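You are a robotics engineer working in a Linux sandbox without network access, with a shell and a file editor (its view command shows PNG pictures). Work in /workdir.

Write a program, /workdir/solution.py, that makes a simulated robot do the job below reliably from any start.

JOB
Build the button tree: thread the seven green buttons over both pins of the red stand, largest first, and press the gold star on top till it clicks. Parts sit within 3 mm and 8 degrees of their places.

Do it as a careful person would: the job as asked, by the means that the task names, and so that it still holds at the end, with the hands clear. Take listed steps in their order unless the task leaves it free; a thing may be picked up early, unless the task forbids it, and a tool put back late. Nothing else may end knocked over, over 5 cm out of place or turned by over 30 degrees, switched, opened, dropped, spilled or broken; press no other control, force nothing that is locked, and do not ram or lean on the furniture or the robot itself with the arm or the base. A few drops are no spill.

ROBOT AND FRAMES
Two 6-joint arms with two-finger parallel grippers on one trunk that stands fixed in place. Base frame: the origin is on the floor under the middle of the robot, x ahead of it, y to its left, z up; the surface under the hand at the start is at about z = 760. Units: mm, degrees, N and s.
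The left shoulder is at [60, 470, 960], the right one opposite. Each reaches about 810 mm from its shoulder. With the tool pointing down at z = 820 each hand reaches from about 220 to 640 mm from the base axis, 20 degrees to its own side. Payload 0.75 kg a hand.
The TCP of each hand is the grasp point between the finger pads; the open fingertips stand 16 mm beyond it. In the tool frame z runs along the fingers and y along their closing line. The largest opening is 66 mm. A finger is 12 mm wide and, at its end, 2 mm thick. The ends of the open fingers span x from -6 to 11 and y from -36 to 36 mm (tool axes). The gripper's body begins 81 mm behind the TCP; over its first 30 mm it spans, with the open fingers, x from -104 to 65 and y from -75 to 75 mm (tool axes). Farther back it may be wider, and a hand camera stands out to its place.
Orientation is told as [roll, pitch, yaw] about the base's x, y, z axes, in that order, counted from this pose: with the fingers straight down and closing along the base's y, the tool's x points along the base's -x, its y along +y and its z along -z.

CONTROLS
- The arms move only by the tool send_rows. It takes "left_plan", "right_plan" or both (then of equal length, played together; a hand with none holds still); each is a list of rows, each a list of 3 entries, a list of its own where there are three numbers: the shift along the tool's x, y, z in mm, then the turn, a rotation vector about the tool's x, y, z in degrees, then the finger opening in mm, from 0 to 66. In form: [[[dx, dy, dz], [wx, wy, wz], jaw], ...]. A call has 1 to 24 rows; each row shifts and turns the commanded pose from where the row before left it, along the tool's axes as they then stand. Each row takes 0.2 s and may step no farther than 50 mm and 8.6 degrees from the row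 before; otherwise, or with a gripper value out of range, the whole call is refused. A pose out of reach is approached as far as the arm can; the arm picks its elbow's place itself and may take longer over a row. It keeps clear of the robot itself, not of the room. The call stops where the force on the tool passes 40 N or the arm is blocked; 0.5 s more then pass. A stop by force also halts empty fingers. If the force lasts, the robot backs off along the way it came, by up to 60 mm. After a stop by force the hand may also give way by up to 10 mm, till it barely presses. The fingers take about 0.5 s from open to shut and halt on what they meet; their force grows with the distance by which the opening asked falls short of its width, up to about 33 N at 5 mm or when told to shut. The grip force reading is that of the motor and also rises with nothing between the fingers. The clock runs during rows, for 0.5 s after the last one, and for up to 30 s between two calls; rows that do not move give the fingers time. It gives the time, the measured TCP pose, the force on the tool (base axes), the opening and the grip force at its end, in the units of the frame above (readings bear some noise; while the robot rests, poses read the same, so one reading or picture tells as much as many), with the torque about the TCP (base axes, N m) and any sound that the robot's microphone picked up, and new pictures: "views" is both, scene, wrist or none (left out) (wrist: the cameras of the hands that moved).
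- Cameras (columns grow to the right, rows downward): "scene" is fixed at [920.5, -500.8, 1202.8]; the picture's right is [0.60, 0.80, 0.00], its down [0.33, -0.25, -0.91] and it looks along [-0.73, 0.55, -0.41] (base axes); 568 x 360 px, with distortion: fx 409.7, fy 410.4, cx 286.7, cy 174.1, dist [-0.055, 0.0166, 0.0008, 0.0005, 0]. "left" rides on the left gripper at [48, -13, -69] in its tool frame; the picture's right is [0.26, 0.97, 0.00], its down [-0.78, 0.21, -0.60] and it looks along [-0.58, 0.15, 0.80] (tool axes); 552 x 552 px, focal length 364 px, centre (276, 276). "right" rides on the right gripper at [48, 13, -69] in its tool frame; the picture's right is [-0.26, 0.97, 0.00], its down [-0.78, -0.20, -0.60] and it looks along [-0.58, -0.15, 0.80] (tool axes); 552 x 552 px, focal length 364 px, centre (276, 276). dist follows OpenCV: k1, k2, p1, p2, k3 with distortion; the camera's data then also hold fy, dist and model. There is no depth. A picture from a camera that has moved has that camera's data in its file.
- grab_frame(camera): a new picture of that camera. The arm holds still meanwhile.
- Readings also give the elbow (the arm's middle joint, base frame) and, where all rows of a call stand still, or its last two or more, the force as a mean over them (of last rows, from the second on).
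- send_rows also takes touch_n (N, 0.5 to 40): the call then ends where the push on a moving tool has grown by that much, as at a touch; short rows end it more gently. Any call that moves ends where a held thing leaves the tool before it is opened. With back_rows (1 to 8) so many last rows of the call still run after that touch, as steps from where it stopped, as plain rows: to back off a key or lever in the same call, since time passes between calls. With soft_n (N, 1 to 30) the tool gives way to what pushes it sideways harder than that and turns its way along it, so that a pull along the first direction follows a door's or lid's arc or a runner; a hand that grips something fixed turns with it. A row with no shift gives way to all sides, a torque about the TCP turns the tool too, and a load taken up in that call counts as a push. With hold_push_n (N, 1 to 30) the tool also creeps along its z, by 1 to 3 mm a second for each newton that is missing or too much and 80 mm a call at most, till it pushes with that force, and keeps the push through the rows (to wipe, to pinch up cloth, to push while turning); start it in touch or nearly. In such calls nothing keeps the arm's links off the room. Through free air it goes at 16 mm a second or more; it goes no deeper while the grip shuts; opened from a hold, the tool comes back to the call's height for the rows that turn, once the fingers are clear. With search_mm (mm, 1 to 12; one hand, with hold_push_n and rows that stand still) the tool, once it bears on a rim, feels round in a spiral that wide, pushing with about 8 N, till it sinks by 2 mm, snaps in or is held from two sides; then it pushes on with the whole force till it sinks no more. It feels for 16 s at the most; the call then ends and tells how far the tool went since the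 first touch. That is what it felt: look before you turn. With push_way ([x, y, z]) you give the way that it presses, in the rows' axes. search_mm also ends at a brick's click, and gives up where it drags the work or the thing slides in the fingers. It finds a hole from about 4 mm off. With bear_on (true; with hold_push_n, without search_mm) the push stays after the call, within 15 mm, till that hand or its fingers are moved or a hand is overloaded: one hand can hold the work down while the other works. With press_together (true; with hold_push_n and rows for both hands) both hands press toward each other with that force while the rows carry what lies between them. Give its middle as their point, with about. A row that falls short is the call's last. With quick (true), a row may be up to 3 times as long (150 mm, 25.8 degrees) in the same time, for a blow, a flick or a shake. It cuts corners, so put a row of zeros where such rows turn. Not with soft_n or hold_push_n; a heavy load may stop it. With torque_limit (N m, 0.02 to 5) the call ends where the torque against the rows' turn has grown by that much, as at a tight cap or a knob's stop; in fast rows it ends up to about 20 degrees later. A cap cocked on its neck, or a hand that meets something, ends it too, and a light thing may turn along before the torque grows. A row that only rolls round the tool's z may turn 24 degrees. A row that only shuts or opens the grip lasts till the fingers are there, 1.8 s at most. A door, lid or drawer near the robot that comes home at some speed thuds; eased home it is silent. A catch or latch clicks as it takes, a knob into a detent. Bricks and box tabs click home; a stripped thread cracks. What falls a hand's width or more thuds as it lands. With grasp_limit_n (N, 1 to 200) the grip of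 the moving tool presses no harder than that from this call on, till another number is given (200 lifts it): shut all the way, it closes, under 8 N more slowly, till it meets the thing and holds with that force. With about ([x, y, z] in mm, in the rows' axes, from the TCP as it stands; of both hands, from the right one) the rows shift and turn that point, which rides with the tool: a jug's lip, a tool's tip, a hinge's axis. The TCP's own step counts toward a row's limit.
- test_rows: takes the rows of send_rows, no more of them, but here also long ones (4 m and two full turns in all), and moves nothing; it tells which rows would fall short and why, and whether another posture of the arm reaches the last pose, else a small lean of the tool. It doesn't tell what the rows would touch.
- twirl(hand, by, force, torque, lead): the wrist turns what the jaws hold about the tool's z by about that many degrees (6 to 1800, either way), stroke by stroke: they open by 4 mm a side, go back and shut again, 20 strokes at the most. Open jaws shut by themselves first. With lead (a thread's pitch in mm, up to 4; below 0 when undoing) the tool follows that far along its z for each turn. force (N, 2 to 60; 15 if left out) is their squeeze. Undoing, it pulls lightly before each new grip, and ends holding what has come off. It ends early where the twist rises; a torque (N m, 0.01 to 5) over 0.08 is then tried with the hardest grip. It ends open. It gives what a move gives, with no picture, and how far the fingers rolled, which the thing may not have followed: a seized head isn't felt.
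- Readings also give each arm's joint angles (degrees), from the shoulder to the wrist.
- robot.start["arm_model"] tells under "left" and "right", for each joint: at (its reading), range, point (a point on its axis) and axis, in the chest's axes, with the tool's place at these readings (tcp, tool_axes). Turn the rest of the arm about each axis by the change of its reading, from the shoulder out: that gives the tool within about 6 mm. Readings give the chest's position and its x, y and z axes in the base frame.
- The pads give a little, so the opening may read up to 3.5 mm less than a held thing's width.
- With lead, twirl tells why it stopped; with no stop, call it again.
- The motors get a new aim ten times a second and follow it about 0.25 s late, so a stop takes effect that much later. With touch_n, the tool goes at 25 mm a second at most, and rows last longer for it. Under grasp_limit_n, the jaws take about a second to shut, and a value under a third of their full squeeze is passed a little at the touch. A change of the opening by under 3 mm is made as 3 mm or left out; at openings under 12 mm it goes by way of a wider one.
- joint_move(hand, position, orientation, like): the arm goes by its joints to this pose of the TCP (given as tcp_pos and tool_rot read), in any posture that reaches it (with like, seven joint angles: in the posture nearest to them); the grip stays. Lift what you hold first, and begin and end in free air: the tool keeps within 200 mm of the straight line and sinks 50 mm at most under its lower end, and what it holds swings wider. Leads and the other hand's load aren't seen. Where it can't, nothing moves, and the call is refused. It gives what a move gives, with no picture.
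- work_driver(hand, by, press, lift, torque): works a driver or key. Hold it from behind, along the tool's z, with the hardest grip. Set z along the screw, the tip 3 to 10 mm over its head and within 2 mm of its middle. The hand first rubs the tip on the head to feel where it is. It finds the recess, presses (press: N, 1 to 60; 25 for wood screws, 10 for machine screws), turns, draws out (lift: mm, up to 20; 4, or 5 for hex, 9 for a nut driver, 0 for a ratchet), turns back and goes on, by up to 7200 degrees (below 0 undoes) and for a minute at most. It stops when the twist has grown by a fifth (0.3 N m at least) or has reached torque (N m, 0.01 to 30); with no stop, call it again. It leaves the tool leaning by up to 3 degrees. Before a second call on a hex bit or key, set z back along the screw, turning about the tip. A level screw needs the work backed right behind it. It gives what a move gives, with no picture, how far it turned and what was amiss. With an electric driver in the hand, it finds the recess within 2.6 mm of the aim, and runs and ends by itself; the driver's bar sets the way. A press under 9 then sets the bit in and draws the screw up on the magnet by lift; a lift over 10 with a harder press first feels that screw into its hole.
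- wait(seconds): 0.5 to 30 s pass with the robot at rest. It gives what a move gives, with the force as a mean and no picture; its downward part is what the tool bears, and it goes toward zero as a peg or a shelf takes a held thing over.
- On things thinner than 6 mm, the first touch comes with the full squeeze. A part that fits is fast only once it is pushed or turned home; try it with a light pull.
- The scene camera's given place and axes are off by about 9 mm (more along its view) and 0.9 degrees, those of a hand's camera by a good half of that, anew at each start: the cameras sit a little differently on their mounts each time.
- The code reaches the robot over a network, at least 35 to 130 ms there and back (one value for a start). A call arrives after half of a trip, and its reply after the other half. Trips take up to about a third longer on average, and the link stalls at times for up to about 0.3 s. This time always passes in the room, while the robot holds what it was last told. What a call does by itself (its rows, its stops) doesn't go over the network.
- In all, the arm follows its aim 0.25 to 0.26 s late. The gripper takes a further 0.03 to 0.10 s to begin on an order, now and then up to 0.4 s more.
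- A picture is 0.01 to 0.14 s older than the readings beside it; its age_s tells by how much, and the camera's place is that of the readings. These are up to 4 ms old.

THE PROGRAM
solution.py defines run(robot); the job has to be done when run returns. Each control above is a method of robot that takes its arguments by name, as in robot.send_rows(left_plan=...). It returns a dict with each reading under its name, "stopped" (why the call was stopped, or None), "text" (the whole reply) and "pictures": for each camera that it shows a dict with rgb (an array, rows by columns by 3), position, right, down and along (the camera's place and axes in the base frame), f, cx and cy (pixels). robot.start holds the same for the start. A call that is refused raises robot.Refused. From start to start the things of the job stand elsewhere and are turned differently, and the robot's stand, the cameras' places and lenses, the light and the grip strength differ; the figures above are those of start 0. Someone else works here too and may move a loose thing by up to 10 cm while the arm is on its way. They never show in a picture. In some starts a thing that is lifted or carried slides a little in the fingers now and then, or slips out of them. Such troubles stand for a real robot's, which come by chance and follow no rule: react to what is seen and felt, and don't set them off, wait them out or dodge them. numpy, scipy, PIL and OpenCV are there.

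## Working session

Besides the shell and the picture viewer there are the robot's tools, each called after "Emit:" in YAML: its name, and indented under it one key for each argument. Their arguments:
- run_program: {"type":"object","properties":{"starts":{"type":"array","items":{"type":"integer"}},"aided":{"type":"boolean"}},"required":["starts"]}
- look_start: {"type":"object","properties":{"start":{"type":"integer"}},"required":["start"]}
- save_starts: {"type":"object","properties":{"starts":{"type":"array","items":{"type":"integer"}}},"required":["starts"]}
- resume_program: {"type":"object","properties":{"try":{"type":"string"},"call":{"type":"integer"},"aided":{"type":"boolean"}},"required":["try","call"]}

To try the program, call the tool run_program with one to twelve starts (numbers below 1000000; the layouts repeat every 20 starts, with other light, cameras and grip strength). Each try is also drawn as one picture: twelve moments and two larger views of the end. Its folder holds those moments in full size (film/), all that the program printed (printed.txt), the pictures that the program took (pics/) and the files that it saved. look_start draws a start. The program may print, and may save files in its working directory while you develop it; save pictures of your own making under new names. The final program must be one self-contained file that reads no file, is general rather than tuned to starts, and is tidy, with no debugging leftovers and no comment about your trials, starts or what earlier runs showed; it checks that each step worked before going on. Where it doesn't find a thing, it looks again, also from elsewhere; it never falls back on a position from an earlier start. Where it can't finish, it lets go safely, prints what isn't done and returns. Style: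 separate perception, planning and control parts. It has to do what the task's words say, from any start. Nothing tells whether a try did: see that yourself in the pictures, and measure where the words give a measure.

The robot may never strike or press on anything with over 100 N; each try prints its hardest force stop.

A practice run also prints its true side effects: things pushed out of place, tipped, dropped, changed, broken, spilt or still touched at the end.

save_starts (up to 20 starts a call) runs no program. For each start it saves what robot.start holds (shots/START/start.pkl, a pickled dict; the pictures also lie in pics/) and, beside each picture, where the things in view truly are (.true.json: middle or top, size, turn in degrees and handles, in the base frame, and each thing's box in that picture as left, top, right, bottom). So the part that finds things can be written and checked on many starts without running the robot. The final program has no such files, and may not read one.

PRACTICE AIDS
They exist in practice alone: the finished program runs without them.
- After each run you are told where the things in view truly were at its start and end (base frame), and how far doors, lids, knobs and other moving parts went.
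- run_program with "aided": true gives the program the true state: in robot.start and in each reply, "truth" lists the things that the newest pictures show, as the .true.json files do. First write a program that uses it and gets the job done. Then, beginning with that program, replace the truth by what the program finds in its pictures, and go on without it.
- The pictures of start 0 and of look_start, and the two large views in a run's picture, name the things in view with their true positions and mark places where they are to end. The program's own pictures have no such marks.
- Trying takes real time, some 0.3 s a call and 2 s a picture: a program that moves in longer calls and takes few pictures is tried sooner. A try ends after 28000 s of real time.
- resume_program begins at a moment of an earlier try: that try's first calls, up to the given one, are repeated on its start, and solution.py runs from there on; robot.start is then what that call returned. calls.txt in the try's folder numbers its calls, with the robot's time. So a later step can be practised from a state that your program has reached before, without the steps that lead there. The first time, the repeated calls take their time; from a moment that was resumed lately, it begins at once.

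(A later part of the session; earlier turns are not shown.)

Emit:
run_program:
  starts: [16,18,1021,2302,30407,4513,56609,712345]
  aided: true

```text
start 16: the program ran to its end; ended at 488 s after 231 calls; force stops 0; side effects: none; picture: runs/016_start16/film.png
truly, at the start (base frame, mm): jumbo button middle [368.0, -98.0, 774.0], turned 176.0 degrees; jumbo button middle [440.0, 164.0, 774.0], turned 153.0 degrees; jumbo button middle [316.0, 212.0, 772.0], turned -27.0 degrees; jumbo button middle [339.0, -338.0, 774.0], turned -58.0 degrees; jumbo button middle [466.0, -203.0, 774.0], turned -165.0 degrees; jumbo button middle [450.0, -282.0, 774.0], turned 48.0 degrees; jumbo button middle [339.0, 96.0, 774.0], turned 110.0 degrees; star topper middle [401.0, -359.0, 779.0], turned -91.0 degrees; tree stand middle [465.0, -100.0, 842.0], turned -90.0 degrees; button tree board middle [425.0, -100.0, 769.0], turned -90.0 degrees; foam square sheet middle [639.0, 80.0, 763.0], turned -73.0 degrees
truly, at the end (base frame, mm): jumbo button middle [464.0, -101.0, 840.0], turned -89.0 degrees; jumbo button middle [464.0, -101.0, 850.0], turned 91.0 degrees; jumbo button middle [464.0, -101.0, 860.0], turned -89.0 degrees; jumbo button middle [464.0, -101.0, 870.0], turned 91.0 degrees; jumbo button middle [465.0, -101.0, 880.0], turned 91.0 degrees; jumbo button middle [465.0, -101.0, 890.0], turned -89.0 degrees; jumbo button middle [465.0, -101.0, 900.0], turned 91.0 degrees; star topper middle [465.0, -101.0, 931.0], turned 92.0 degrees; snow stamp middle [585.0, -620.0, 773.0], turned -88.0 degrees; tree stand middle [465.0, -101.0, 842.0], turned -89.0 degrees; button tree board middle [426.0, -100.0, 769.0], turned -90.0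 degrees
Trying again: the 30 mm button has moved.
Done: the seven buttons are threaded and the star has clicked home.

start 18: the program ran to its end; ended at 533 s after 241 calls; force stops 0; side effects: none; picture: runs/016_start18/film.png
truly, at the start (base frame, mm): jumbo button middle [493.0, -260.0, 771.0], turned -45.0 degrees; jumbo button middle [430.0, 252.0, 774.0], turned -134.0 degrees; jumbo button middle [463.0, -117.0, 774.0], turned -161.0 degrees; jumbo button middle [300.0, -270.0, 774.0], turned 61.0 degrees; jumbo button middle [495.0, 24.0, 770.0], turned -76.0 degrees; jumbo button middle [485.0, 114.0, 772.0], turned -86.0 degrees; jumbo button middle [361.0, -105.0, 774.0], turned 6.0 degrees; star topper middle [295.0, 43.0, 779.0], turned 17.0 degrees; tree stand middle [415.0, 0.0, 842.0], turned -90.0 degrees; button tree board middle [375.0, 0.0, 769.0], turned -90.0 degrees; foam square sheet middle [589.0, 180.0, 763.0], turned -73.0 degrees; paper top hat middle [631.0, 1.0, 764.0], turned -3.0 degrees; white card scrap middle [645.0, 1.0, 762.0], its own corners [[615.0, 64.0, 762.0], [610.0, -63.0, 762.0], [683.0, -62.0, 762.0], [681.0, 65.0, 762.0]], 100% lying open; clear tape runner cap middle [678.0, 119.0, 768.0], turned 46.0 degrees
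truly, at the end (base frame, mm): jumbo button middle [414.0, -2.0, 840.0], turned -91.0 degrees; jumbo button middle [414.0, -2.0, 850.0], turned -91.0 degrees; jumbo button middle [414.0, -2.0, 860.0], turned 89.0 degrees; jumbo button middle [414.0, -2.0, 870.0], turned -91.0 degrees; jumbo button middle [414.0, -2.0, 880.0], turned -91.0 degrees; jumbo button middle [413.0, -2.0, 890.0], turned 89.0 degrees; jumbo button middle [414.0, -1.0, 900.0], turned -89.0 degrees; star topper middle [414.0, -1.0, 931.0], turned 91.0 degrees; snow stamp middle [535.0, -520.0, 773.0], turned -88.0 degrees; joy stamp middle [590.0, -495.0, 773.0], turned -85.0 degrees; noel stamp middle [585.0, -560.0, 773.0], turned -98.0 degrees; red card front middle [595.0, 615.0, 760.0], turned -87.0 degrees
Done: the seven buttons are threaded and the star has clicked home.

start 1021: the program ran to its end; ended at 531 s after 267 calls; force stops 0; side effects: none; picture: runs/016_start1021/film.png
truly, at the start (base frame, mm): jumbo button middle [356.0, -65.0, 774.0], turned 35.0 degrees; jumbo button middle [504.0, -145.0, 774.0], turned -1.0 degrees; jumbo button middle [316.0, 85.0, 773.0], turned 40.0 degrees; jumbo button middle [521.0, -316.0, 774.0], turned -70.0 degrees; jumbo button middle [523.0, 228.0, 774.0], turned -86.0 degrees; jumbo button middle [536.0, 129.0, 771.0], turned -34.0 degrees; jumbo button middle [473.0, 16.0, 774.0], turned -144.0 degrees; star topper middle [458.0, -342.0, 779.0], turned 48.0 degrees; tree stand middle [465.0, -50.0, 842.0], turned -90.0 degrees; button tree board middle [425.0, -50.0, 769.0], turned -90.0 degrees; foam square sheet middle [639.0, 130.0, 763.0], turned -73.0 degrees; paper top hat middle [681.0,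 -48.0, 764.0], turned -3.0 degrees; white card scrap middle [695.0, -49.0, 762.0], its own corners [[665.0, 15.0, 762.0], [660.0, -113.0, 762.0], [733.0, -112.0, 762.0], [731.0, 15.0, 762.0]], 100% lying open; clear tape runner cap middle [728.0, 69.0, 768.0], turned 46.0 degrees
truly, at the end (base frame, mm): jumbo button middle [467.0, -52.0, 840.0], turned 90.0 degrees; jumbo button middle [467.0, -52.0, 850.0], turned -90.0 degrees; jumbo button middle [467.0, -52.0, 860.0], turned -90.0 degrees; jumbo button middle [467.0, -52.0, 870.0], turned -90.0 degrees; jumbo button middle [467.0, -52.0, 880.0], turned 90.0 degrees; jumbo button middle [467.0, -51.0, 890.0], turned 90.0 degrees; jumbo button middle [467.0, -52.0, 900.0], turned -90.0 degrees; star topper middle [468.0, -52.0, 931.0], turned 89.0 degrees; snow stamp middle [585.0, -570.0, 773.0], turned -88.0 degrees; joy stamp middle [640.0, -545.0, 773.0], turned -85.0 degrees
Done: the seven buttons are threaded and the star has clicked home.

start 2302: the program ran to its end; ended at 466 s after 218 calls; force stops 0; side effects: none; picture: runs/016_start2302/film.png
truly, at the start (base frame, mm): jumbo button middle [410.0, -137.0, 774.0], turned 66.0 degrees; jumbo button middle [479.0, 185.0, 774.0], turned -66.0 degrees; jumbo button middle [296.0, 107.0, 774.0], turned -75.0 degrees; jumbo button middle [341.0, -246.0, 774.0], turned -90.0 degrees; jumbo button middle [300.0, -150.0, 774.0], turned -82.0 degrees; jumbo button middle [484.0, -338.0, 772.0], turned 95.0 degrees; jumbo button middle [409.0, 174.0, 774.0], turned -55.0 degrees; star topper middle [259.0, -258.0, 775.0], turned -77.0 degrees; tree stand middle [415.0, -50.0, 842.0], turned -90.0 degrees; button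 tree board middle [375.0, -50.0, 769.0], turned -90.0 degrees; paper top hat middle [631.0, -48.0, 764.0], turned -3.0 degrees; white card scrap middle [645.0, -49.0, 762.0], its own corners [[615.0, 15.0, 762.0], [610.0, -113.0, 762.0], [683.0, -112.0, 762.0], [681.0, 15.0, 762.0]], 100% lying open; foam square sheet middle [589.0, 130.0, 763.0], turned -73.0 degrees
truly, at the end (base frame, mm): jumbo button middle [414.0, -52.0, 840.0], turned 90.0 degrees; jumbo button middle [414.0, -52.0, 850.0], turned 90.0 degrees; jumbo button middle [414.0, -52.0, 860.0], turned -90.0 degrees; jumbo button middle [414.0, -52.0, 870.0], turned 90.0 degrees; jumbo button middle [414.0, -52.0, 880.0], turned 90.0 degrees; jumbo button middle [414.0, -52.0, 890.0], turned 90.0 degrees; jumbo button middle [414.0, -52.0, 900.0], turned 90.0 degrees; star topper middle [414.0, -51.0, 931.0], turned 89.0 degrees; snow stamp middle [535.0, -570.0, 773.0], turned -88.0 degrees; joy stamp middle [590.0, -545.0, 773.0], turned -85.0 degrees; red card front middle [595.0, 565.0, 760.0], turned -87.0 degrees; noel stamp middle [585.0, -610.0, 773.0], turned -98.0 degrees
Done: the seven buttons are threaded and the star has clicked home.

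start 30407: the program ran to its end; ended at 471 s after 224 calls; force stops 0; side effects: none; picture: runs/016_start30407/film.png
truly, at the start (base frame, mm): jumbo button middle [490.0, -188.0, 774.0], turned 3.0 degrees; jumbo button middle [486.0, 28.0, 774.0], turned 98.0 degrees; jumbo button middle [449.0, 148.0, 774.0], turned 63.0 degrees; jumbo button middle [404.0, -386.0, 774.0], turned 106.0 degrees; jumbo button middle [310.0, 30.0, 771.0], turned -35.0 degrees; jumbo button middle [326.0, -267.0, 774.0], turned -81.0 degrees; jumbo button middle [515.0, 194.0, 774.0], turned -169.0 degrees; star topper middle [381.0, -306.0, 779.0], turned -100.0 degrees; tree stand middle [465.0, -100.0, 842.0], turned -90.0 degrees; button tree board middle [425.0, -100.0, 769.0], turned -90.0 degrees; paper top hat middle [681.0, -98.0, 764.0], turned -3.0 degrees
truly, at the end (base frame, mm): jumbo button middle [465.0, -101.0, 840.0], turned -89.0 degrees; jumbo button middle [465.0, -101.0, 850.0], turned 91.0 degrees; jumbo button middle [465.0, -101.0, 860.0], turned -89.0 degrees; jumbo button middle [465.0, -101.0, 870.0], turned -89.0 degrees; jumbo button middle [465.0, -101.0, 880.0], turned -89.0 degrees; jumbo button middle [465.0, -101.0, 890.0], turned 91.0 degrees; jumbo button middle [465.0, -101.0, 900.0], turned 91.0 degrees; star topper middle [465.0, -101.0, 931.0], turned 93.0 degrees; snow stamp middle [585.0, -620.0, 773.0], turned -88.0 degrees; tree stand middle [465.0, -101.0, 842.0], turned -89.0 degrees; button tree board middle [425.0, -100.0, 769.0], turned -90.0 degrees; red card front middle [645.0, 515.0, 760.0], turned -87.0 degrees
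Done: the seven buttons are threaded and the star has clicked home.

start 4513: the program ran to its end; ended at 475 s after 230 calls; force stops 0; side effects: none; picture: runs/016_start4513/film.png
truly, at the start (base frame, mm): jumbo button middle [489.0, -199.0, 774.0], turned 108.0 degrees; jumbo button middle [338.0, 197.0, 774.0], turned 3.0 degrees; jumbo button middle [379.0, -81.0, 774.0], turned 109.0 degrees; jumbo button middle [477.0, -387.0, 774.0], turned -62.0 degrees; jumbo button middle [490.0, 155.0, 774.0], turned -47.0 degrees; jumbo button middle [341.0, -148.0, 774.0], turned 79.0 degrees; jumbo button middle [394.0, 164.0, 774.0], turned 66.0 degrees; star topper middle [352.0, -432.0, 770.0], turned 84.0 degrees; tree stand middle [465.0, -100.0, 842.0], turned -90.0 degrees; button tree board middle [425.0, -100.0, 769.0], turned -90.0 degrees; foam square sheet middle [639.0, 80.0, 763.0], turned -73.0 degrees
truly, at the end (base frame, mm): jumbo button middle [463.0, -101.0, 840.0], turned 91.0 degrees; jumbo button middle [464.0, -101.0, 850.0], turned -89.0 degrees; jumbo button middle [464.0, -101.0, 860.0], turned 91.0 degrees; jumbo button middle [464.0, -101.0, 870.0], turned 91.0 degrees; jumbo button middle [464.0, -101.0, 880.0], turned 91.0 degrees; jumbo button middle [464.0, -101.0, 890.0], turned -89.0 degrees; jumbo button middle [464.0, -101.0, 900.0], turned 91.0 degrees; star topper middle [464.0, -101.0, 931.0], turned 87.0 degrees; snow stamp middle [585.0, -620.0, 773.0], turned -88.0 degrees; tree stand middle [464.0, -101.0, 842.0], turned -89.0 degrees; button tree board middle [425.0, -100.0, 769.0], turned -90.0 degrees; red card front middle [645.0, 515.0, 760.0], turned -87.0 degrees
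Done: the seven buttons are threaded and the star has clicked home.

start 56609: the program ran to its end; ended at 483 s after 221 calls; force stops 0; side effects: none; picture: runs/016_start56609/film.png
truly, at the start (base frame, mm): jumbo button middle [329.0, -111.0, 774.0], turned 80.0 degrees; jumbo button middle [391.0, 72.0, 774.0], turned -51.0 degrees; jumbo button middle [257.0, -21.0, 771.0], turned 49.0 degrees; jumbo button middle [290.0, -437.0, 774.0], turned 103.0 degrees; jumbo button middle [472.0, -2.0, 774.0], turned -164.0 degrees; jumbo button middle [407.0, -368.0, 774.0], turned -31.0 degrees; jumbo button middle [353.0, 153.0, 774.0], turned -76.0 degrees; star topper middle [492.0, -78.0, 775.0], turned 74.0 degrees; tree stand middle [415.0, -150.0, 842.0], turned -90.0 degrees; button tree board middle [375.0, -150.0, 769.0], turned -90.0 degrees; foam square backing paper middle [567.0, 54.0, 763.0], turned -73.0 degrees; foam square sheet middle [589.0, 30.0, 763.0], turned -73.0 degrees; paper top hat middle [631.0, -149.0, 764.0], turned -3.0 degrees; white card scrap middle [645.0, -149.0, 762.0], its own corners [[614.0, -86.0, 762.0], [610.0, -213.0, 762.0], [683.0, -212.0, 762.0], [681.0, -85.0, 762.0]], 100% lying open
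truly, at the end (base frame, mm): jumbo button middle [414.0, -152.0, 840.0], turned 90.0 degrees; jumbo button middle [414.0, -152.0, 850.0], turned -90.0 degrees; jumbo button middle [414.0, -152.0, 860.0], turned -90.0 degrees; jumbo button middle [414.0, -152.0, 870.0], turned -90.0 degrees; jumbo button middle [414.0, -152.0, 880.0], turned -90.0 degrees; jumbo button middle [414.0, -152.0, 890.0], turned -90.0 degrees; jumbo button middle [414.0, -152.0, 900.0], turned -90.0 degrees; star topper middle [414.0, -152.0, 931.0], turned 85.0 degrees; tree stand middle [414.0, -152.0, 842.0], turned -90.0 degrees; red card front middle [595.0, 465.0, 760.0], turned -87.0 degrees; button tree board middle [375.0, -150.0, 769.0], turned -90.0 degrees; snow stamp middle [535.0, -670.0, 773.0], turned -88.0 degrees; joy stamp middle [590.0, -645.0, 773.0], turned -85.0 degrees
Done: the seven buttons are threaded and the star has clicked home.

start 712345: the program ran to its end; ended at 465 s after 210 calls; force stops 0; side effects: none; picture: runs/016_start712345/film.png
truly, at the start (base frame, mm): jumbo button middle [430.0, -62.0, 774.0], turned 39.0 degrees; jumbo button middle [327.0, 242.0, 774.0], turned -116.0 degrees; jumbo button middle [266.0, -17.0, 773.0], turned -35.0 degrees; jumbo button middle [276.0, -187.0, 774.0], turned 47.0 degrees; jumbo button middle [256.0, 67.0, 770.0], turned -98.0 degrees; jumbo button middle [255.0, 127.0, 769.0], turned 35.0 degrees; jumbo button middle [345.0, -10.0, 774.0], turned 139.0 degrees; star topper middle [380.0, -182.0, 779.0], turned 108.0 degrees; tree stand middle [415.0, 50.0, 842.0], turned -90.0 degrees; button tree board middle [375.0, 50.0, 769.0], turned -90.0 degrees; paper top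 hat middle [631.0, 52.0, 764.0], turned -3.0 degrees; white card scrap middle [645.0, 51.0, 762.0], its own corners [[615.0, 115.0, 762.0], [610.0, -13.0, 762.0], [683.0, -12.0, 762.0], [681.0, 115.0, 762.0]], 100% lying open
truly, at the end (base frame, mm): jumbo button middle [415.0, 51.0, 840.0], turned 89.0 degrees; jumbo button middle [415.0, 51.0, 850.0], turned 89.0 degrees; jumbo button middle [415.0, 51.0, 860.0], turned 89.0 degrees; jumbo button middle [415.0, 51.0, 870.0], turned 89.0 degrees; jumbo button middle [415.0, 51.0, 880.0], turned 89.0 degrees; jumbo button middle [415.0, 51.0, 890.0], turned 89.0 degrees; jumbo button middle [416.0, 51.0, 900.0], turned 91.0 degrees; star topper middle [416.0, 51.0, 931.0], turned 90.0 degrees; snow stamp middle [535.0, -470.0, 773.0], turned -88.0 degrees; joy stamp middle [590.0, -445.0, 773.0], turned -85.0 degrees; noel stamp middle [585.0, -510.0, 773.0], turned -98.0 degrees; wash brush middle [615.0, -593.0, 765.0], turned -90.0 degrees
Done: the seven buttons are threaded and the star has clicked home.
```

```bash
cd /workdir; wc -l src/*.py; cat src/10_base.py src/20_models.py src/30_vision.py
```

```text
  111 src/10_base.py
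  172 src/20_models.py
  327 src/30_vision.py
  197 src/35_parts.py
  266 src/40_planning.py
  162 src/50_control.py
  357 src/60_job.py
 1592 total
"""Builds the button tree: seven buttons over the stand's two pins, then the star.

The motors' readings are steady but offset, so the program first calibrates both
arms and hand cameras against the stand and the fingertips. Each part is then
found, grasped, measured again in the hand, lined up over the pins and lowered.

Layout: geometry, models of the parts and the arm, perception, planning, control,
and the job itself. Lengths are in mm, angles in degrees, poses are 4 x 4 matrices.
"""
import copy
import itertools
import re
from collections import namedtuple

import cv2
import numpy as np
from scipy.optimize import linear_sum_assignment
from scipy.spatial.transform import Rotation

# ------------------------------------------------------------------ geometry

UP = np.array([0.0, 0.0, 1.0])
TOOL_DOWN = np.diag([-1.0, 1.0, -1.0])


def rotation(vector):
    return cv2.Rodrigues(np.radians(np.asarray(vector, float)))[0]


def rotation_vector(matrix):
    return np.degrees(cv2.Rodrigues(np.ascontiguousarray(matrix))[0].ravel())


def frame(position=(0, 0, 0), axes=np.eye(3)):
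    pose = np.eye(4)
    pose[:3, :3], pose[:3, 3] = axes, position
    return pose


def inverse(pose):
    return frame(-pose[:3, :3].T @ pose[:3, 3], pose[:3, :3].T)


def transform(pose, points):
    return np.asarray(points, float) @ pose[:3, :3].T + pose[:3, 3]


def shifted(pose, shift):
    return frame(pose[:3, 3] + shift, pose[:3, :3])


def nudged(pose, step):
    """The pose shifted by step[:3] and turned in place by step[3:], in its parent's axes."""
    return frame(pose[:3, 3] + step[:3], rotation(step[3:6]) @ pose[:3, :3])


def difference(goal, pose):
    """The step that nudges pose onto goal."""
    return np.r_[goal[:3, 3] - pose[:3, 3], rotation_vector(goal[:3, :3] @ pose[:3, :3].T)]


def spun(pose, angle):
    """The pose turned about its own z axis."""
    return pose @ frame(axes=rotation(angle * UP))


def tool_axes(heading, lean):
    """A tool whose fingers point down, leaning out toward the heading; the camera is behind."""
    return rotation(heading * UP) @ rotation([0, -lean, 0]) @ TOOL_DOWN


def heading_of(vector):
    return np.degrees(np.arctan2(vector[1], vector[0]))


def slope_of(pose):
    """The angle between the pose's z axis and the vertical."""
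    return np.degrees(np.arccos(np.clip(pose[2, 2], -1, 1)))


def unit(vector):
    return vector / np.linalg.norm(vector, axis=-1, keepdims=True)


def rotated(vectors, axis, angles):
    """Many vectors turned about one axis, each by its own angle."""
    angles = np.radians(angles)[..., None]
    along = (vectors @ axis)[..., None] * axis
    return along + np.cos(angles) * (vectors - along) + np.sin(angles) * np.cross(axis, vectors)


def turn_between(axis, first, second):
    """The angles about an axis that take the first vectors toward the second."""
    return np.degrees(np.arctan2(np.cross(first, second) @ axis,
                                 np.sum(first * second, -1) - (first @ axis) * (second @ axis)))


def robust_fit(residuals, start, spread, rounds=4, scale=0.5):
    """Gauss-Newton with Cauchy weights; spread is each unknown's prior width about zero."""
    values, spread = np.array(start, float), np.asarray(spread, float)
    for _ in range(rounds):
        errors = residuals(values)
        slopes = np.array([residuals(values + 1e-3 * axis) - errors
                           for axis in np.eye(len(values))]).T / 1e-3
        width = max(scale, 2 * np.median(np.abs(errors))) if len(errors) else scale
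        weights = 1 / (width ** 2 + errors ** 2)
        normal = slopes.T @ (slopes * weights[:, None]) + np.diag(spread ** -2)
        values -= np.linalg.solve(normal, slopes.T @ (weights * errors) + values / spread ** 2)
    return values


# -------------------------------------------------------------------- models

SIDES = {'left': 1, 'right': -1}
TABLE_Z, BOARD_Z = 760.0, 769.0
DECK_X, DECK_Z = 185.0, 840.0                     # the front edge and the top of the robot's own deck
SEARCH_AREA = ((200.0, -620.0), (680.0, 620.0))   # the low and high corner of where parts are looked for
BOARD_AREA = ((-145.0, 65.0), (-310.0, 310.0))    # x and y ranges in the stand's frame

# The stand's frame is at its foot, with the pins side by side and the longer one toward +y.
POT_RADIUS, DISC_HEIGHT, DISC_RADIUS = 34.0, 43.5, 29.3
TRUNK_HEIGHT, SHORT_PIN, LONG_PIN = 66.0, 142.0, 145.0
PIN_OFFSET, PIN_RADIUS = 5.5, 1.35

# A button's frame is at its middle, with z through its face and the holes along y.
BUTTON_DIAMETERS = (58, 52, 46, 40, 35, 30, 25)
BUTTON_THICKNESS, BUTTON_FILLET = 10.0, 0.8
HOLE_RADIUS, HOLE_DEPTH = 2.2, 0.7    # of the dark spot that a hole shows as

# The star's frame is under its hub, with z toward its top and the holes along y.
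HUB_DIAMETER = 24
HUB_PROFILE = ((11.3, 0.0), (11.8, 0.5), (11.8, 10.7), (8.8, 13.7))    # radius, z
STAR_MIDDLE, STAR_OUTER, STAR_INNER, STAR_THICKNESS = 29.0, 20.3, 10.2, 11.1
STAR_SHOULDERS = 37.0                 # the level upper edges of its side points
HUB_HOLE_RADIUS, HUB_HOLE_DEPTH = 1.9, 0.5

FULL_GAP = 66.0
FINGER_TIP_Z, FINGER_TIP_X = 16.0, (-2.5, 7.8)
FINGER_SECTIONS = [(FINGER_TIP_Z, *FINGER_TIP_X, 1.5), (-58.0, -14.7, 23.7, 31.0)]    # z, x from, x to, thickness


def ring(radius, z, y=0.0, count=48):
    angles = np.linspace(0, 2 * np.pi, count, endpoint=False)
    return np.c_[radius * np.cos(angles), y + radius * np.sin(angles), np.full(count, z)]


def button_solids(diameter):
    """Shapes are lists of convex solids, each given by its vertices."""
    radius, half = diameter / 2 - 0.1 - BUTTON_FILLET, BUTTON_THICKNESS / 2 - BUTTON_FILLET
    return [np.vstack([ring(radius + BUTTON_FILLET * np.cos(a), side * (half + BUTTON_FILLET * np.sin(a)))
                       for side in (-1, 1) for a in np.linspace(0, np.pi / 2, 4)])]


def star_solids():
    angles = np.radians(np.arange(10) * 36)
    radii = np.tile([STAR_OUTER, STAR_INNER], 5)
    corners = np.c_[np.zeros(10), radii * np.sin(angles), STAR_MIDDLE + radii * np.cos(angles)]
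    half = np.array([STAR_THICKNESS / 2, 0, 0])
    arms = [np.vstack([corners[[k - 1, k, k + 1]], [0, 0, STAR_MIDDLE]]) for k in range(0, 10, 2)]
    return ([np.vstack([piece - half, piece + half]) for piece in (*arms, corners[4:7])]
            + [np.vstack([ring(radius, z) for radius, z in HUB_PROFILE])])


def disc_solids():
    return [ring(DISC_RADIUS, DISC_HEIGHT)]


def tree_solids(stacked):
    """The stand and what is on it, generously."""
    top = TRUNK_HEIGHT + BUTTON_THICKNESS * stacked
    return [np.vstack([ring(POT_RADIUS, 0), ring(POT_RADIUS, DISC_HEIGHT + 2)]), *pin_solids(),
            *(np.vstack([ring(diameter / 2 + 1, TRUNK_HEIGHT + k * BUTTON_THICKNESS),
                         ring(diameter / 2 + 1, TRUNK_HEIGHT + (k + 1) * BUTTON_THICKNESS)])
              for k, diameter in enumerate(BUTTON_DIAMETERS[:stacked])),
            np.vstack([ring(11, DISC_HEIGHT), ring(11, min(top, LONG_PIN))])]


def pin_solids(bottom=TRUNK_HEIGHT):
    return [np.vstack([ring(PIN_RADIUS, bottom, y, 16), ring(PIN_RADIUS, top - 2, y, 16), ring(0.8, top, y, 16)])
            for y, top in ((-PIN_OFFSET, SHORT_PIN), (PIN_OFFSET, LONG_PIN))]


def finger_solids(gap):
    return [np.array([[x, side * (gap / 2 + y), z] for z, near, far, thickness in FINGER_SECTIONS
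                      for x in (near, far) for y in (0.45, thickness)]) for side in (-1, 1)]


class Part:
    """A button or the star: its shape, its width where it is gripped, and how it lies on a flat surface."""

    def __init__(self, diameter=None):
        if diameter:
            self.kind, self.name, self.width = 'button', f'the {diameter} mm button', diameter
            self.solids, self.underside, self.reach = button_solids(diameter), -BUTTON_THICKNESS / 2, diameter / 2
            self.balls = np.c_[np.vstack([ring(diameter / 2 - 5, 0, count=12), [0, 0, 0]]), np.full(13, 6)]
            self.middle, self.lying = np.zeros(3), frame(-self.underside * UP)
            self.rests = [np.eye(3)] + [rotation(yaw * UP) @ rotation([tilt, 0, 0])
                                        for tilt in (17, 33) for yaw in range(0, 360, 45)]
        else:
            self.kind, self.name, self.width = 'star', 'the star', HUB_DIAMETER
            self.solids, self.underside, self.reach = star_solids(), 0.0, 30.0
            self.balls = np.array([[0, 0, 7, 13], [0, 0, 28, 12], [0, 0, 42, 8], [0, 13, 33, 8], [0, -13, 33, 8]])
            self.middle, self.lying = np.array([0, 0, 21.0]), frame([21, 0, 13], rotation([0, -99, 0]))
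            self.rests = [rotation(yaw * UP) @ rotation([0, -tilt, 0])
                          for tilt in (87, 106) for yaw in range(0, 360, 12)]


BUTTONS = [Part(diameter) for diameter in BUTTON_DIAMETERS]
STAR = Part()
PARTS = BUTTONS + [STAR]


class Chain:
    """One arm's kinematics, from the robot's own description of its joints."""

    def __init__(self, start, side):
        model = start['arm_model'][side]
        self.used = [k for k, (low, high) in enumerate(model['range']) if high > low]
        chest = frame(start['chest position'], rotation(rotation_vector(np.transpose(start['chest axes']))))
        self.home = np.array(model['at'])[self.used]
        self.limits = np.array(model['range'])[self.used]
        self.points = transform(chest, model['point'])[self.used]
        self.axes = unit(np.array(model['axis'])[self.used]) @ chest[:3, :3].T
        self.tool = chest @ frame(model['tcp'], rotation(rotation_vector(np.transpose(model['tool_axes']))))
        self.shoulder = self.points[1]
        self.hand_length = np.linalg.norm(self.tool[:3, 3] - self.points[4])
        self.span = sum(np.linalg.norm(self.points[a] - self.points[b]) for a, b in ((1, 2), (2, 4)))

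    def solve_forward(self, angles):
        """The tool's pose, and the joints' points and axes."""
        turn, shift, points, axes = np.eye(3), np.zeros(3), [], []
        for point, axis, angle in zip(self.points, self.axes, angles - self.home):
            points.append(turn @ point + shift)
            axes.append(turn @ axis)
            turn = turn @ rotation(axis * angle)
            shift = points[-1] - turn @ point
        return frame(shift, turn) @ self.tool, np.array(points), np.array(axes)

    def pose(self, angles):
        return self.solve_forward(angles)[0]

    def jacobian(self, angles):
        """The tool's pose, and its change in mm and degrees for a degree of each joint."""
        pose, points, axes = self.solve_forward(angles)
        return pose, np.vstack([np.radians(np.cross(axes, pose[:3, 3] - points)).T, axes.T])

    def wrist(self, poses):
        return poses[..., :3, 3] - self.hand_length * poses[..., :3, 2]

    def slack(self, poses):
        """How much farther the arm could stretch."""
        return self.span - np.linalg.norm(self.wrist(poses) - self.shoulder, axis=-1)

    def angles(self, poses):
        """The joint angles for one pose or many, elbow up and wrist bent as at the start."""
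        waist, shoulder, elbow, forearm, bend, roll = self.axes
        upper, fore = self.points[2] - self.shoulder, self.points[4] - self.points[2]
        reach = self.wrist(poses) - self.shoulder
        turns = [turn_between(waist, upper + fore, reach)]
        reach = rotated(reach, waist, -turns[0])
        cosine = (np.sum(reach ** 2, -1) - upper @ upper - fore @ fore) / 2 / np.sqrt((upper @ upper) * (fore @ fore))
        folding = self._opening(elbow, upper, fore, cosine)
        turns += [turn_between(shoulder, upper + rotated(fore, elbow, folding), reach), folding]
        pointing, across = (poses[..., :3, :3] @ (self.tool[:3, :3].T @ axis) for axis in (roll, bend))
        for axis, turn in zip(self.axes, turns):
            pointing, across = rotated(pointing, axis, -turn), rotated(across, axis, -turn)
        bending = self._opening(bend, forearm, roll, pointing @ forearm)
        turns += [turn_between(forearm, rotated(roll, bend, bending), pointing), bending]
        turns.append(turn_between(roll, bend, rotated(rotated(across, forearm, -turns[3]), bend, -bending)))
        return (self.home + np.stack(turns, -1) + 180) % 360 - 180

    @staticmethod
    def _opening(axis, first, second, cosine):
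        """The turn of the second vector that gives its angle with the first this cosine."""
        now = turn_between(axis, first, second)
        return np.sign(now) * np.degrees(np.arccos(np.clip(cosine, -1, 1))) - now

    def ease(self, poses):
        """How far poses are from full stretch, joint stops and a straight wrist; below 0 is too near."""
        angles = self.angles(poses)
        from_stops = np.minimum(angles - self.limits[:, 0], self.limits[:, 1] - angles).min(-1)
        return np.min([self.slack(poses) - 8, 2 * (from_stops - 4.5), np.abs(angles[..., 4]) - 18], axis=0)

# ---------------------------------------------------------------- perception

def greenness(rgb):
    red, green, blue = np.moveaxis(rgb, -1, 0)
    return np.clip(((green - np.maximum(red, blue)) / (red + green + blue + 30) - 0.02) / 0.06, 0, 1)


def goldness(rgb):
    red, green, blue = np.moveaxis(rgb, -1, 0)
    warm = np.clip((red - green) / 8 + 1, 0, 1)
    return warm * np.clip(((np.minimum(red, green) - blue) / (red + green + blue + 30) - 0.11) / 0.13, 0, 1)


def redness(rgb):
    red, green, blue = np.moveaxis(rgb, -1, 0)
    return np.clip(((red - 2 * green + blue) / (red + green + blue + 30) - 0.03) / 0.10, 0, 1)


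def whiteness(rgb):
    return np.clip((rgb.min(-1) / (rgb.max(-1) + 10) - 0.55) / 0.15, 0, 1)


def dimness(rgb):
    return -np.log(rgb.max(-1) + 8)


def or_shade(colour):
    """Adds a second cue to a colour, for things in the hand's shadow."""
    return lambda rgb: np.stack([colour(rgb), 0.6 * dimness(rgb)], -1)


def darkness(rgb):
    return np.clip((5.0 - np.log(rgb.max(-1) + 1)) / 0.9, 0, 1)


class View:
    """A hand camera's picture, with the motor angles and the opening that it was taken at."""

    def __init__(self, rig, side, motors, gap, picture):
        self.rig, self.side, self.motors, self.gap = rig, side, motors, gap
        self.rgb = cv2.GaussianBlur(picture['rgb'].astype(np.float32), (0, 0), 0.6)
        self.focal = picture['f']
        self.centre = np.array([picture['cx'], picture['cy']]) - 0.5

    def changed(self, **changes):
        other = copy.copy(self)
        vars(other).update(changes)
        return other

    def riding(self):
        """The same picture with the tool's frame taken for the world's, for things in the hand."""
        return self.changed(motors=None)

    @property
    def tool(self):
        return np.eye(4) if self.motors is None else self.rig.tool(self.side, self.motors)

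    @property
    def camera(self):
        return self.tool @ self.rig.mounts[self.side]

    def pixels(self, points):
        """Where points given in the camera's frame appear."""
        return self.focal * points[..., :2] / np.maximum(points[..., 2:], 1.0) + self.centre

    def project(self, pose, points):
        return self.pixels(transform(inverse(self.camera) @ pose, points))

    def colours(self, pixels):
        pixels = pixels.astype(np.float32)
        return cv2.remap(self.rgb, pixels[..., 0], pixels[..., 1], cv2.INTER_LINEAR)

    def on_level(self, pixel, z):
        """The point at height z that a pixel looks at, or None for a pixel near the horizon."""
        camera = self.camera
        ray = camera[:3, :3] @ np.r_[(pixel - self.centre) / self.focal, 1]
        return camera[:3, 3] + ray * (z - camera[2, 3]) / ray[2] if ray[2] < -0.25 else None

    def mask(self, bodies, margin=0):
        """The pixels covered by bodies, a list of (pose, solids)."""
        image = np.zeros(self.rgb.shape[:2], np.uint8)
        for pose, solids in bodies:
            to_camera = inverse(self.camera) @ pose
            for solid in solids:
                points = transform(to_camera, solid)
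                if points[:, 2].min() > 2:
                    hull = cv2.convexHull(np.clip(self.pixels(points), -9000, 9000).astype(np.float32))
                    cv2.fillConvexPoly(image, np.round(hull * 16).astype(np.int32), 1, shift=4)
        if margin:
            image = cv2.dilate(image, cv2.getStructuringElement(cv2.MORPH_ELLIPSE, (2 * margin + 1,) * 2))
        return image

    def hidden(self, bodies=(), margin=4):
        """The pixels at the picture's border or behind the fingers or the given bodies."""
        image = self.mask([(self.tool, finger_solids(self.gap)), *bodies], margin)
        image[:4] = image[-4:] = image[:, :4] = image[:, -4:] = 1
        return image


def covered(mask, pixels):
    columns, rows = np.clip(np.round(pixels), 0, np.array(mask.shape[::-1]) - 1).astype(int).T
    return mask[rows, columns] > 0


class Edges(namedtuple('Edges', 'view points normals offsets expected')):
    """Model points on an outline, each with the line in the picture that it was found on."""

    def errors(self, to_camera):
        return np.sum(self.view.pixels(transform(to_camera, self.points)) * self.normals, 1) - self.offsets

    def support(self, pose, within=1.0):
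        """The share of the expected outline that was found where the pose puts it."""
        errors = self.errors(inverse(self.view.camera) @ pose)
        return np.sum(np.abs(errors) < within) / max(self.expected, 1)

    def drift(self, pose):
        """How many pixels a round outline was found from where the pose puts it, whatever its size."""
        if len(self.points) < max(5, 0.7 * self.expected):
            return np.inf
        errors = self.errors(inverse(self.view.camera) @ pose)
        return np.linalg.norm(np.linalg.lstsq(np.c_[self.normals, np.ones(len(errors))], errors, rcond=None)[0][:2])


def outline(view, pose, solids, spacing=3.0):
    """Points along the solids' common outline: in their frame, in the picture, and the normals."""
    to_camera = inverse(view.camera) @ pose
    found = []
    for solid in solids:
        seen = transform(to_camera, solid)
        pixels = view.pixels(seen)
        hull = cv2.convexHull(pixels.astype(np.float32), clockwise=False, returnPoints=False).ravel()
        ahead = np.roll(hull, -1)
        sides = pixels[ahead] - pixels[hull]
        lengths = np.linalg.norm(sides, axis=1) + 1e-9
        ends = np.cumsum(lengths)
        marks = np.arange(spacing / 2, min(ends[-1], 4000), spacing)
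        k = np.searchsorted(ends, marks)
        share = 1 - (ends[k] - marks) / lengths[k]
        share = (share * seen[hull[k], 2] / (share * seen[hull[k], 2] + (1 - share) * seen[ahead[k], 2]))[:, None]
        found.append((solid[hull[k]] * (1 - share) + solid[ahead[k]] * share,
                      np.c_[sides[k, 1], -sides[k, 0]] / lengths[k, None]))
    points, normals = (np.vstack(column) for column in zip(*found))
    pixels = view.pixels(transform(to_camera, points))
    if len(solids) > 1:
        outer = ~covered(view.mask([(pose, solids)]), pixels + 2.5 * normals)
        return points[outer], pixels[outer], normals[outer]
    return points, pixels, normals


# wanted picks points of the outline; bloom is by how many pixels all of it may show too far in or out.
Feature = namedtuple('Feature', 'solids colour wanted bloom', defaults=[None, 0.01])
MOST_BLOOM = 1.0    # an outline that is farther in or out belongs to a thing of another size


def find_edges(view, pose, feature, reach, hidden):
    """Searches across a feature's expected outline for where its colour ends."""
    points, pixels, normals = outline(view, pose, feature.solids)
    visible = ~covered(hidden, pixels)
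    if feature.wanted:
        visible &= feature.wanted(points)
    points, pixels, normals = points[visible], pixels[visible], normals[visible]
    if not len(points):
        return Edges(view, points, normals, np.zeros(0), 0)
    steps = np.arange(-reach - 6, reach + 6.01, 0.5)
    profiles = view.colours(pixels[:, None] + steps[:, None] * normals[:, None])
    sums = np.cumsum(np.atleast_3d(feature.colour(profiles)), axis=1)
    places = np.arange(12, len(steps) - 12)
    drop = (sums[:, places - 1] - sums[:, places - 6] - sums[:, places + 5] + sums[:, places]).max(-1) / 5
    best = np.argmax(drop * (1 - 0.3 * (steps[places] / reach) ** 2), axis=1)
    rows, coarse = np.arange(len(points))[:, None], places[best]
    strong = drop[rows[:, 0], best] > 0.25
    place = coarse
    for _ in range(2):
        window = profiles[rows, place[:, None] + np.arange(-6, 7)]
        window = window - 0.5 * window.mean(-1, keepdims=True)
        inside, outside = window[:, :3].mean(1), window[:, -3:].mean(1)
        contrast = inside - outside
        share = np.einsum('nkc,nc->nk', window[:, 2:-2] - outside[:, None], contrast)
        share = np.clip(share / (np.sum(contrast ** 2, 1, keepdims=True) + 1e-6), 0, 1)
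        exact = place - 4.5 + share.sum(1)
        place = np.clip(np.round(exact).astype(int), coarse - 4, coarse + 4)
    along = steps[0] + 0.5 * exact
    good = strong & (np.linalg.norm(contrast, axis=1) > 12) & ~covered(hidden, pixels + along[:, None] * normals)
    offsets = np.sum(pixels * normals, 1) + along
    return Edges(view, points[good], normals[good], offsets[good], len(points))


def fit_body(views, pose, features, spread, reaches, masks=None):
    """Moves a body onto its features' outlines in the views; gives its pose and the edges found."""
    masks = masks or [view.hidden() for view in views]
    from_world = [inverse(view.camera) for view in views for _ in features]
    spread = np.r_[spread, [feature.bloom for feature in features]]
    step = np.zeros(len(spread))
    for reach in reaches:
        found = [find_edges(view, nudged(pose, step), feature, reach, mask)
                 for view, mask in zip(views, masks) for feature in features]

        def errors(values):
            moved = nudged(pose, values)
            return np.concatenate([edges.errors(back @ moved) + bloom
                                   for edges, back, bloom in zip(found, from_world, itertools.cycle(values[6:]))])

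        step = robust_fit(errors, step, spread, rounds=3)
    blooms = itertools.cycle(np.clip(step[6:], -MOST_BLOOM, MOST_BLOOM))
    return nudged(pose, step), [edges._replace(offsets=edges.offsets - bloom) for edges, bloom in zip(found, blooms)]


DISC = Feature(disc_solids(), lambda rgb: 1 - redness(rgb))
PINS = Feature(pin_solids(), goldness, lambda points: points[:, 2] > TRUNK_HEIGHT + 4)


def spot_stand(view):
    """The stand's pose by its white disc in a red rim, or None."""
    pitch = 2.0
    grid = np.stack(np.meshgrid(np.arange(200, 750, pitch), np.arange(-450, 450, pitch), indexing='ij'), -1)
    plane = view.colours(view.project(np.eye(4), np.dstack([grid, np.full(grid.shape[:2], BOARD_Z + DISC_HEIGHT)])))
    radii = pitch * np.hypot(*np.mgrid[-18:19, -18:19])
    rim, inner = np.abs(radii - DISC_RADIUS - 2) < 2.5, np.abs(radii - 0.7 * DISC_RADIUS) < 5
    score = (cv2.filter2D(redness(plane), -1, rim / rim.sum())
             * cv2.filter2D(whiteness(plane) * plane.any(-1), -1, inner / inner.sum()))
    best = np.unravel_index(np.argmax(score), score.shape)
    if score[best] < 0.12:
        return None
    pose, (edges,) = fit_body([view], frame([*grid[best], BOARD_Z]), [DISC], [10, 10, 10, 3, 3, 0.01], (6, 4, 3))
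    return (pose, edges) if edges.support(pose) > 0.6 and len(edges.points) > 30 else None


class Rig:
    """What is learnt about this robot: motor offsets, camera mounts, and where the stand is."""

    ARM_SPREAD = [1.5, 1.0, 1.0, 2.5, 2.0, 2.5, 4, 4, 4, 0.5, 0.5, 0.5]
    STAND_SPREAD = [30, 30, 0.7, 5]

    def __init__(self, start):
        self.chains = {side: Chain(start, side) for side in SIDES}
        self.given_mounts = {}
        for side in SIDES:
            picture = start['pictures'][side]
            axes = rotation(rotation_vector(np.c_[picture['right'], picture['down'], picture['along']]))
            self.given_mounts[side] = inverse(self.chains[side].tool) @ frame(picture['position'], axes)
        self.forget()

    def forget(self):
        self.offsets = {side: np.zeros(6) for side in SIDES}
        self.mounts = dict(self.given_mounts)
        self.values = np.zeros(28)
        self.first_guess = self.stand = None
        self.stand_edges, self.finger_edges = [], []

    def tool(self, side, motors):
        return self.chains[side].pose(motors + self.offsets[side])

    def _adopt(self, values):
        self.values = values
        if self.first_guess is not None:
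            self.stand = nudged(self.first_guess, np.r_[values[:3], 0, 0, values[3]])
        for side, part in zip(SIDES, values[4:].reshape(2, 12)):
            self.offsets[side] = part[:6]
            self.mounts[side] = nudged(self.given_mounts[side], part[6:])

    def _errors(self, values):
        self._adopt(values)
        return np.concatenate(
            [edges.errors(inverse(edges.view.camera) @ self.stand) for edges in self.stand_edges]
            + [edges.errors(inverse(self.mounts[edges.view.side])) for edges in self.finger_edges])

    def _solve(self, rounds=4):
        self._adopt(robust_fit(self._errors, self.values, self.STAND_SPREAD + 2 * self.ARM_SPREAD, rounds))

    def fit_fingers(self, views):
        """Places each camera relative to its open fingertips."""
        for side in SIDES:
            own = [view for view in views if view.side == side]
            self.finger_edges += self._finger_edges(own)
        self._solve()

    @staticmethod
    def _finger_edges(views):
        """The fingers stay put while the background changes, so the views are merged."""
        merged = views[0].changed(motors=None, rgb=np.float32(np.percentile([view.rgb for view in views], 75, axis=0)))
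        tips = Feature(finger_solids(merged.gap), darkness, lambda points: points[:, 2] > -8)
        points, _, normals = outline(merged, merged.tool, tips.solids)
        points, normals = points[tips.wanted(points)], normals[tips.wanted(points)]
        dark = darkness(merged.rgb)

        def contrast(shift):
            pixels = merged.project(merged.tool, points + shift)
            inside, outside = (cv2.remap(dark, *np.float32(pixels + way * normals).T[:, None], cv2.INTER_LINEAR)
                               for way in (-5, 5))
            return np.mean(inside - outside)

        shift = max(itertools.product(np.arange(-12, 12.1, 1.5), np.arange(-12, 12.1, 1.5), (-9, -6, -3, 0, 3, 6, 9)),
                    key=contrast)
        return fit_body([merged], frame(shift), [tips], [5, 5, 5, 0.5, 0.5, 0.5], (8, 4, 3), [merged.mask([])])[1]

    def fit_disc(self, views):
        """A first calibration from the stand's white disc; False if no view shows it."""
        spotted = [found for found in map(spot_stand, views) if found]
        if not spotted:
            return False
        middle = np.median([pose[:3, 3] for pose, _ in spotted], axis=0)
        spotted = [(pose, edges) for pose, edges in spotted if np.linalg.norm((pose[:3, 3] - middle)[:2]) < 60]
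        if self.first_guess is None:
            self.first_guess = frame([*middle[:2], BOARD_Z])
        self.stand_edges = [edges for _, edges in spotted]
        self._solve(rounds=8)
        return bool(spotted)

    def fit_pins(self, views, close_views):
        """The full calibration from disc and pins; gives the share of the pins' outlines matched."""
        axis = np.array([[0, y, z] for y in (-PIN_OFFSET, PIN_OFFSET)
                         for z in np.arange(TRUNK_HEIGHT + 5, SHORT_PIN - 2, 2)])

        def gold_along_pins(angle):
            return sum(goldness(view.colours(view.project(spun(self.stand, angle), axis)[None])).mean()
                       for view in close_views)

        self.first_guess = spun(self.first_guess, max(np.arange(-88, 90, 4), key=gold_along_pins))
        self._adopt(self.values)
        for reach in (7, 4, 2.5):
            discs = [find_edges(view, self.stand, DISC, reach, view.hidden()) for view in views]
            pins = [find_edges(view, self.stand, PINS, reach, view.hidden()) for view in close_views]
            self.stand_edges = [edges for edges in discs + pins if len(edges.points) > max(12, 0.4 * edges.expected)]
            self._solve()
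        return np.median([edges.support(self.stand) for edges in pins])
```

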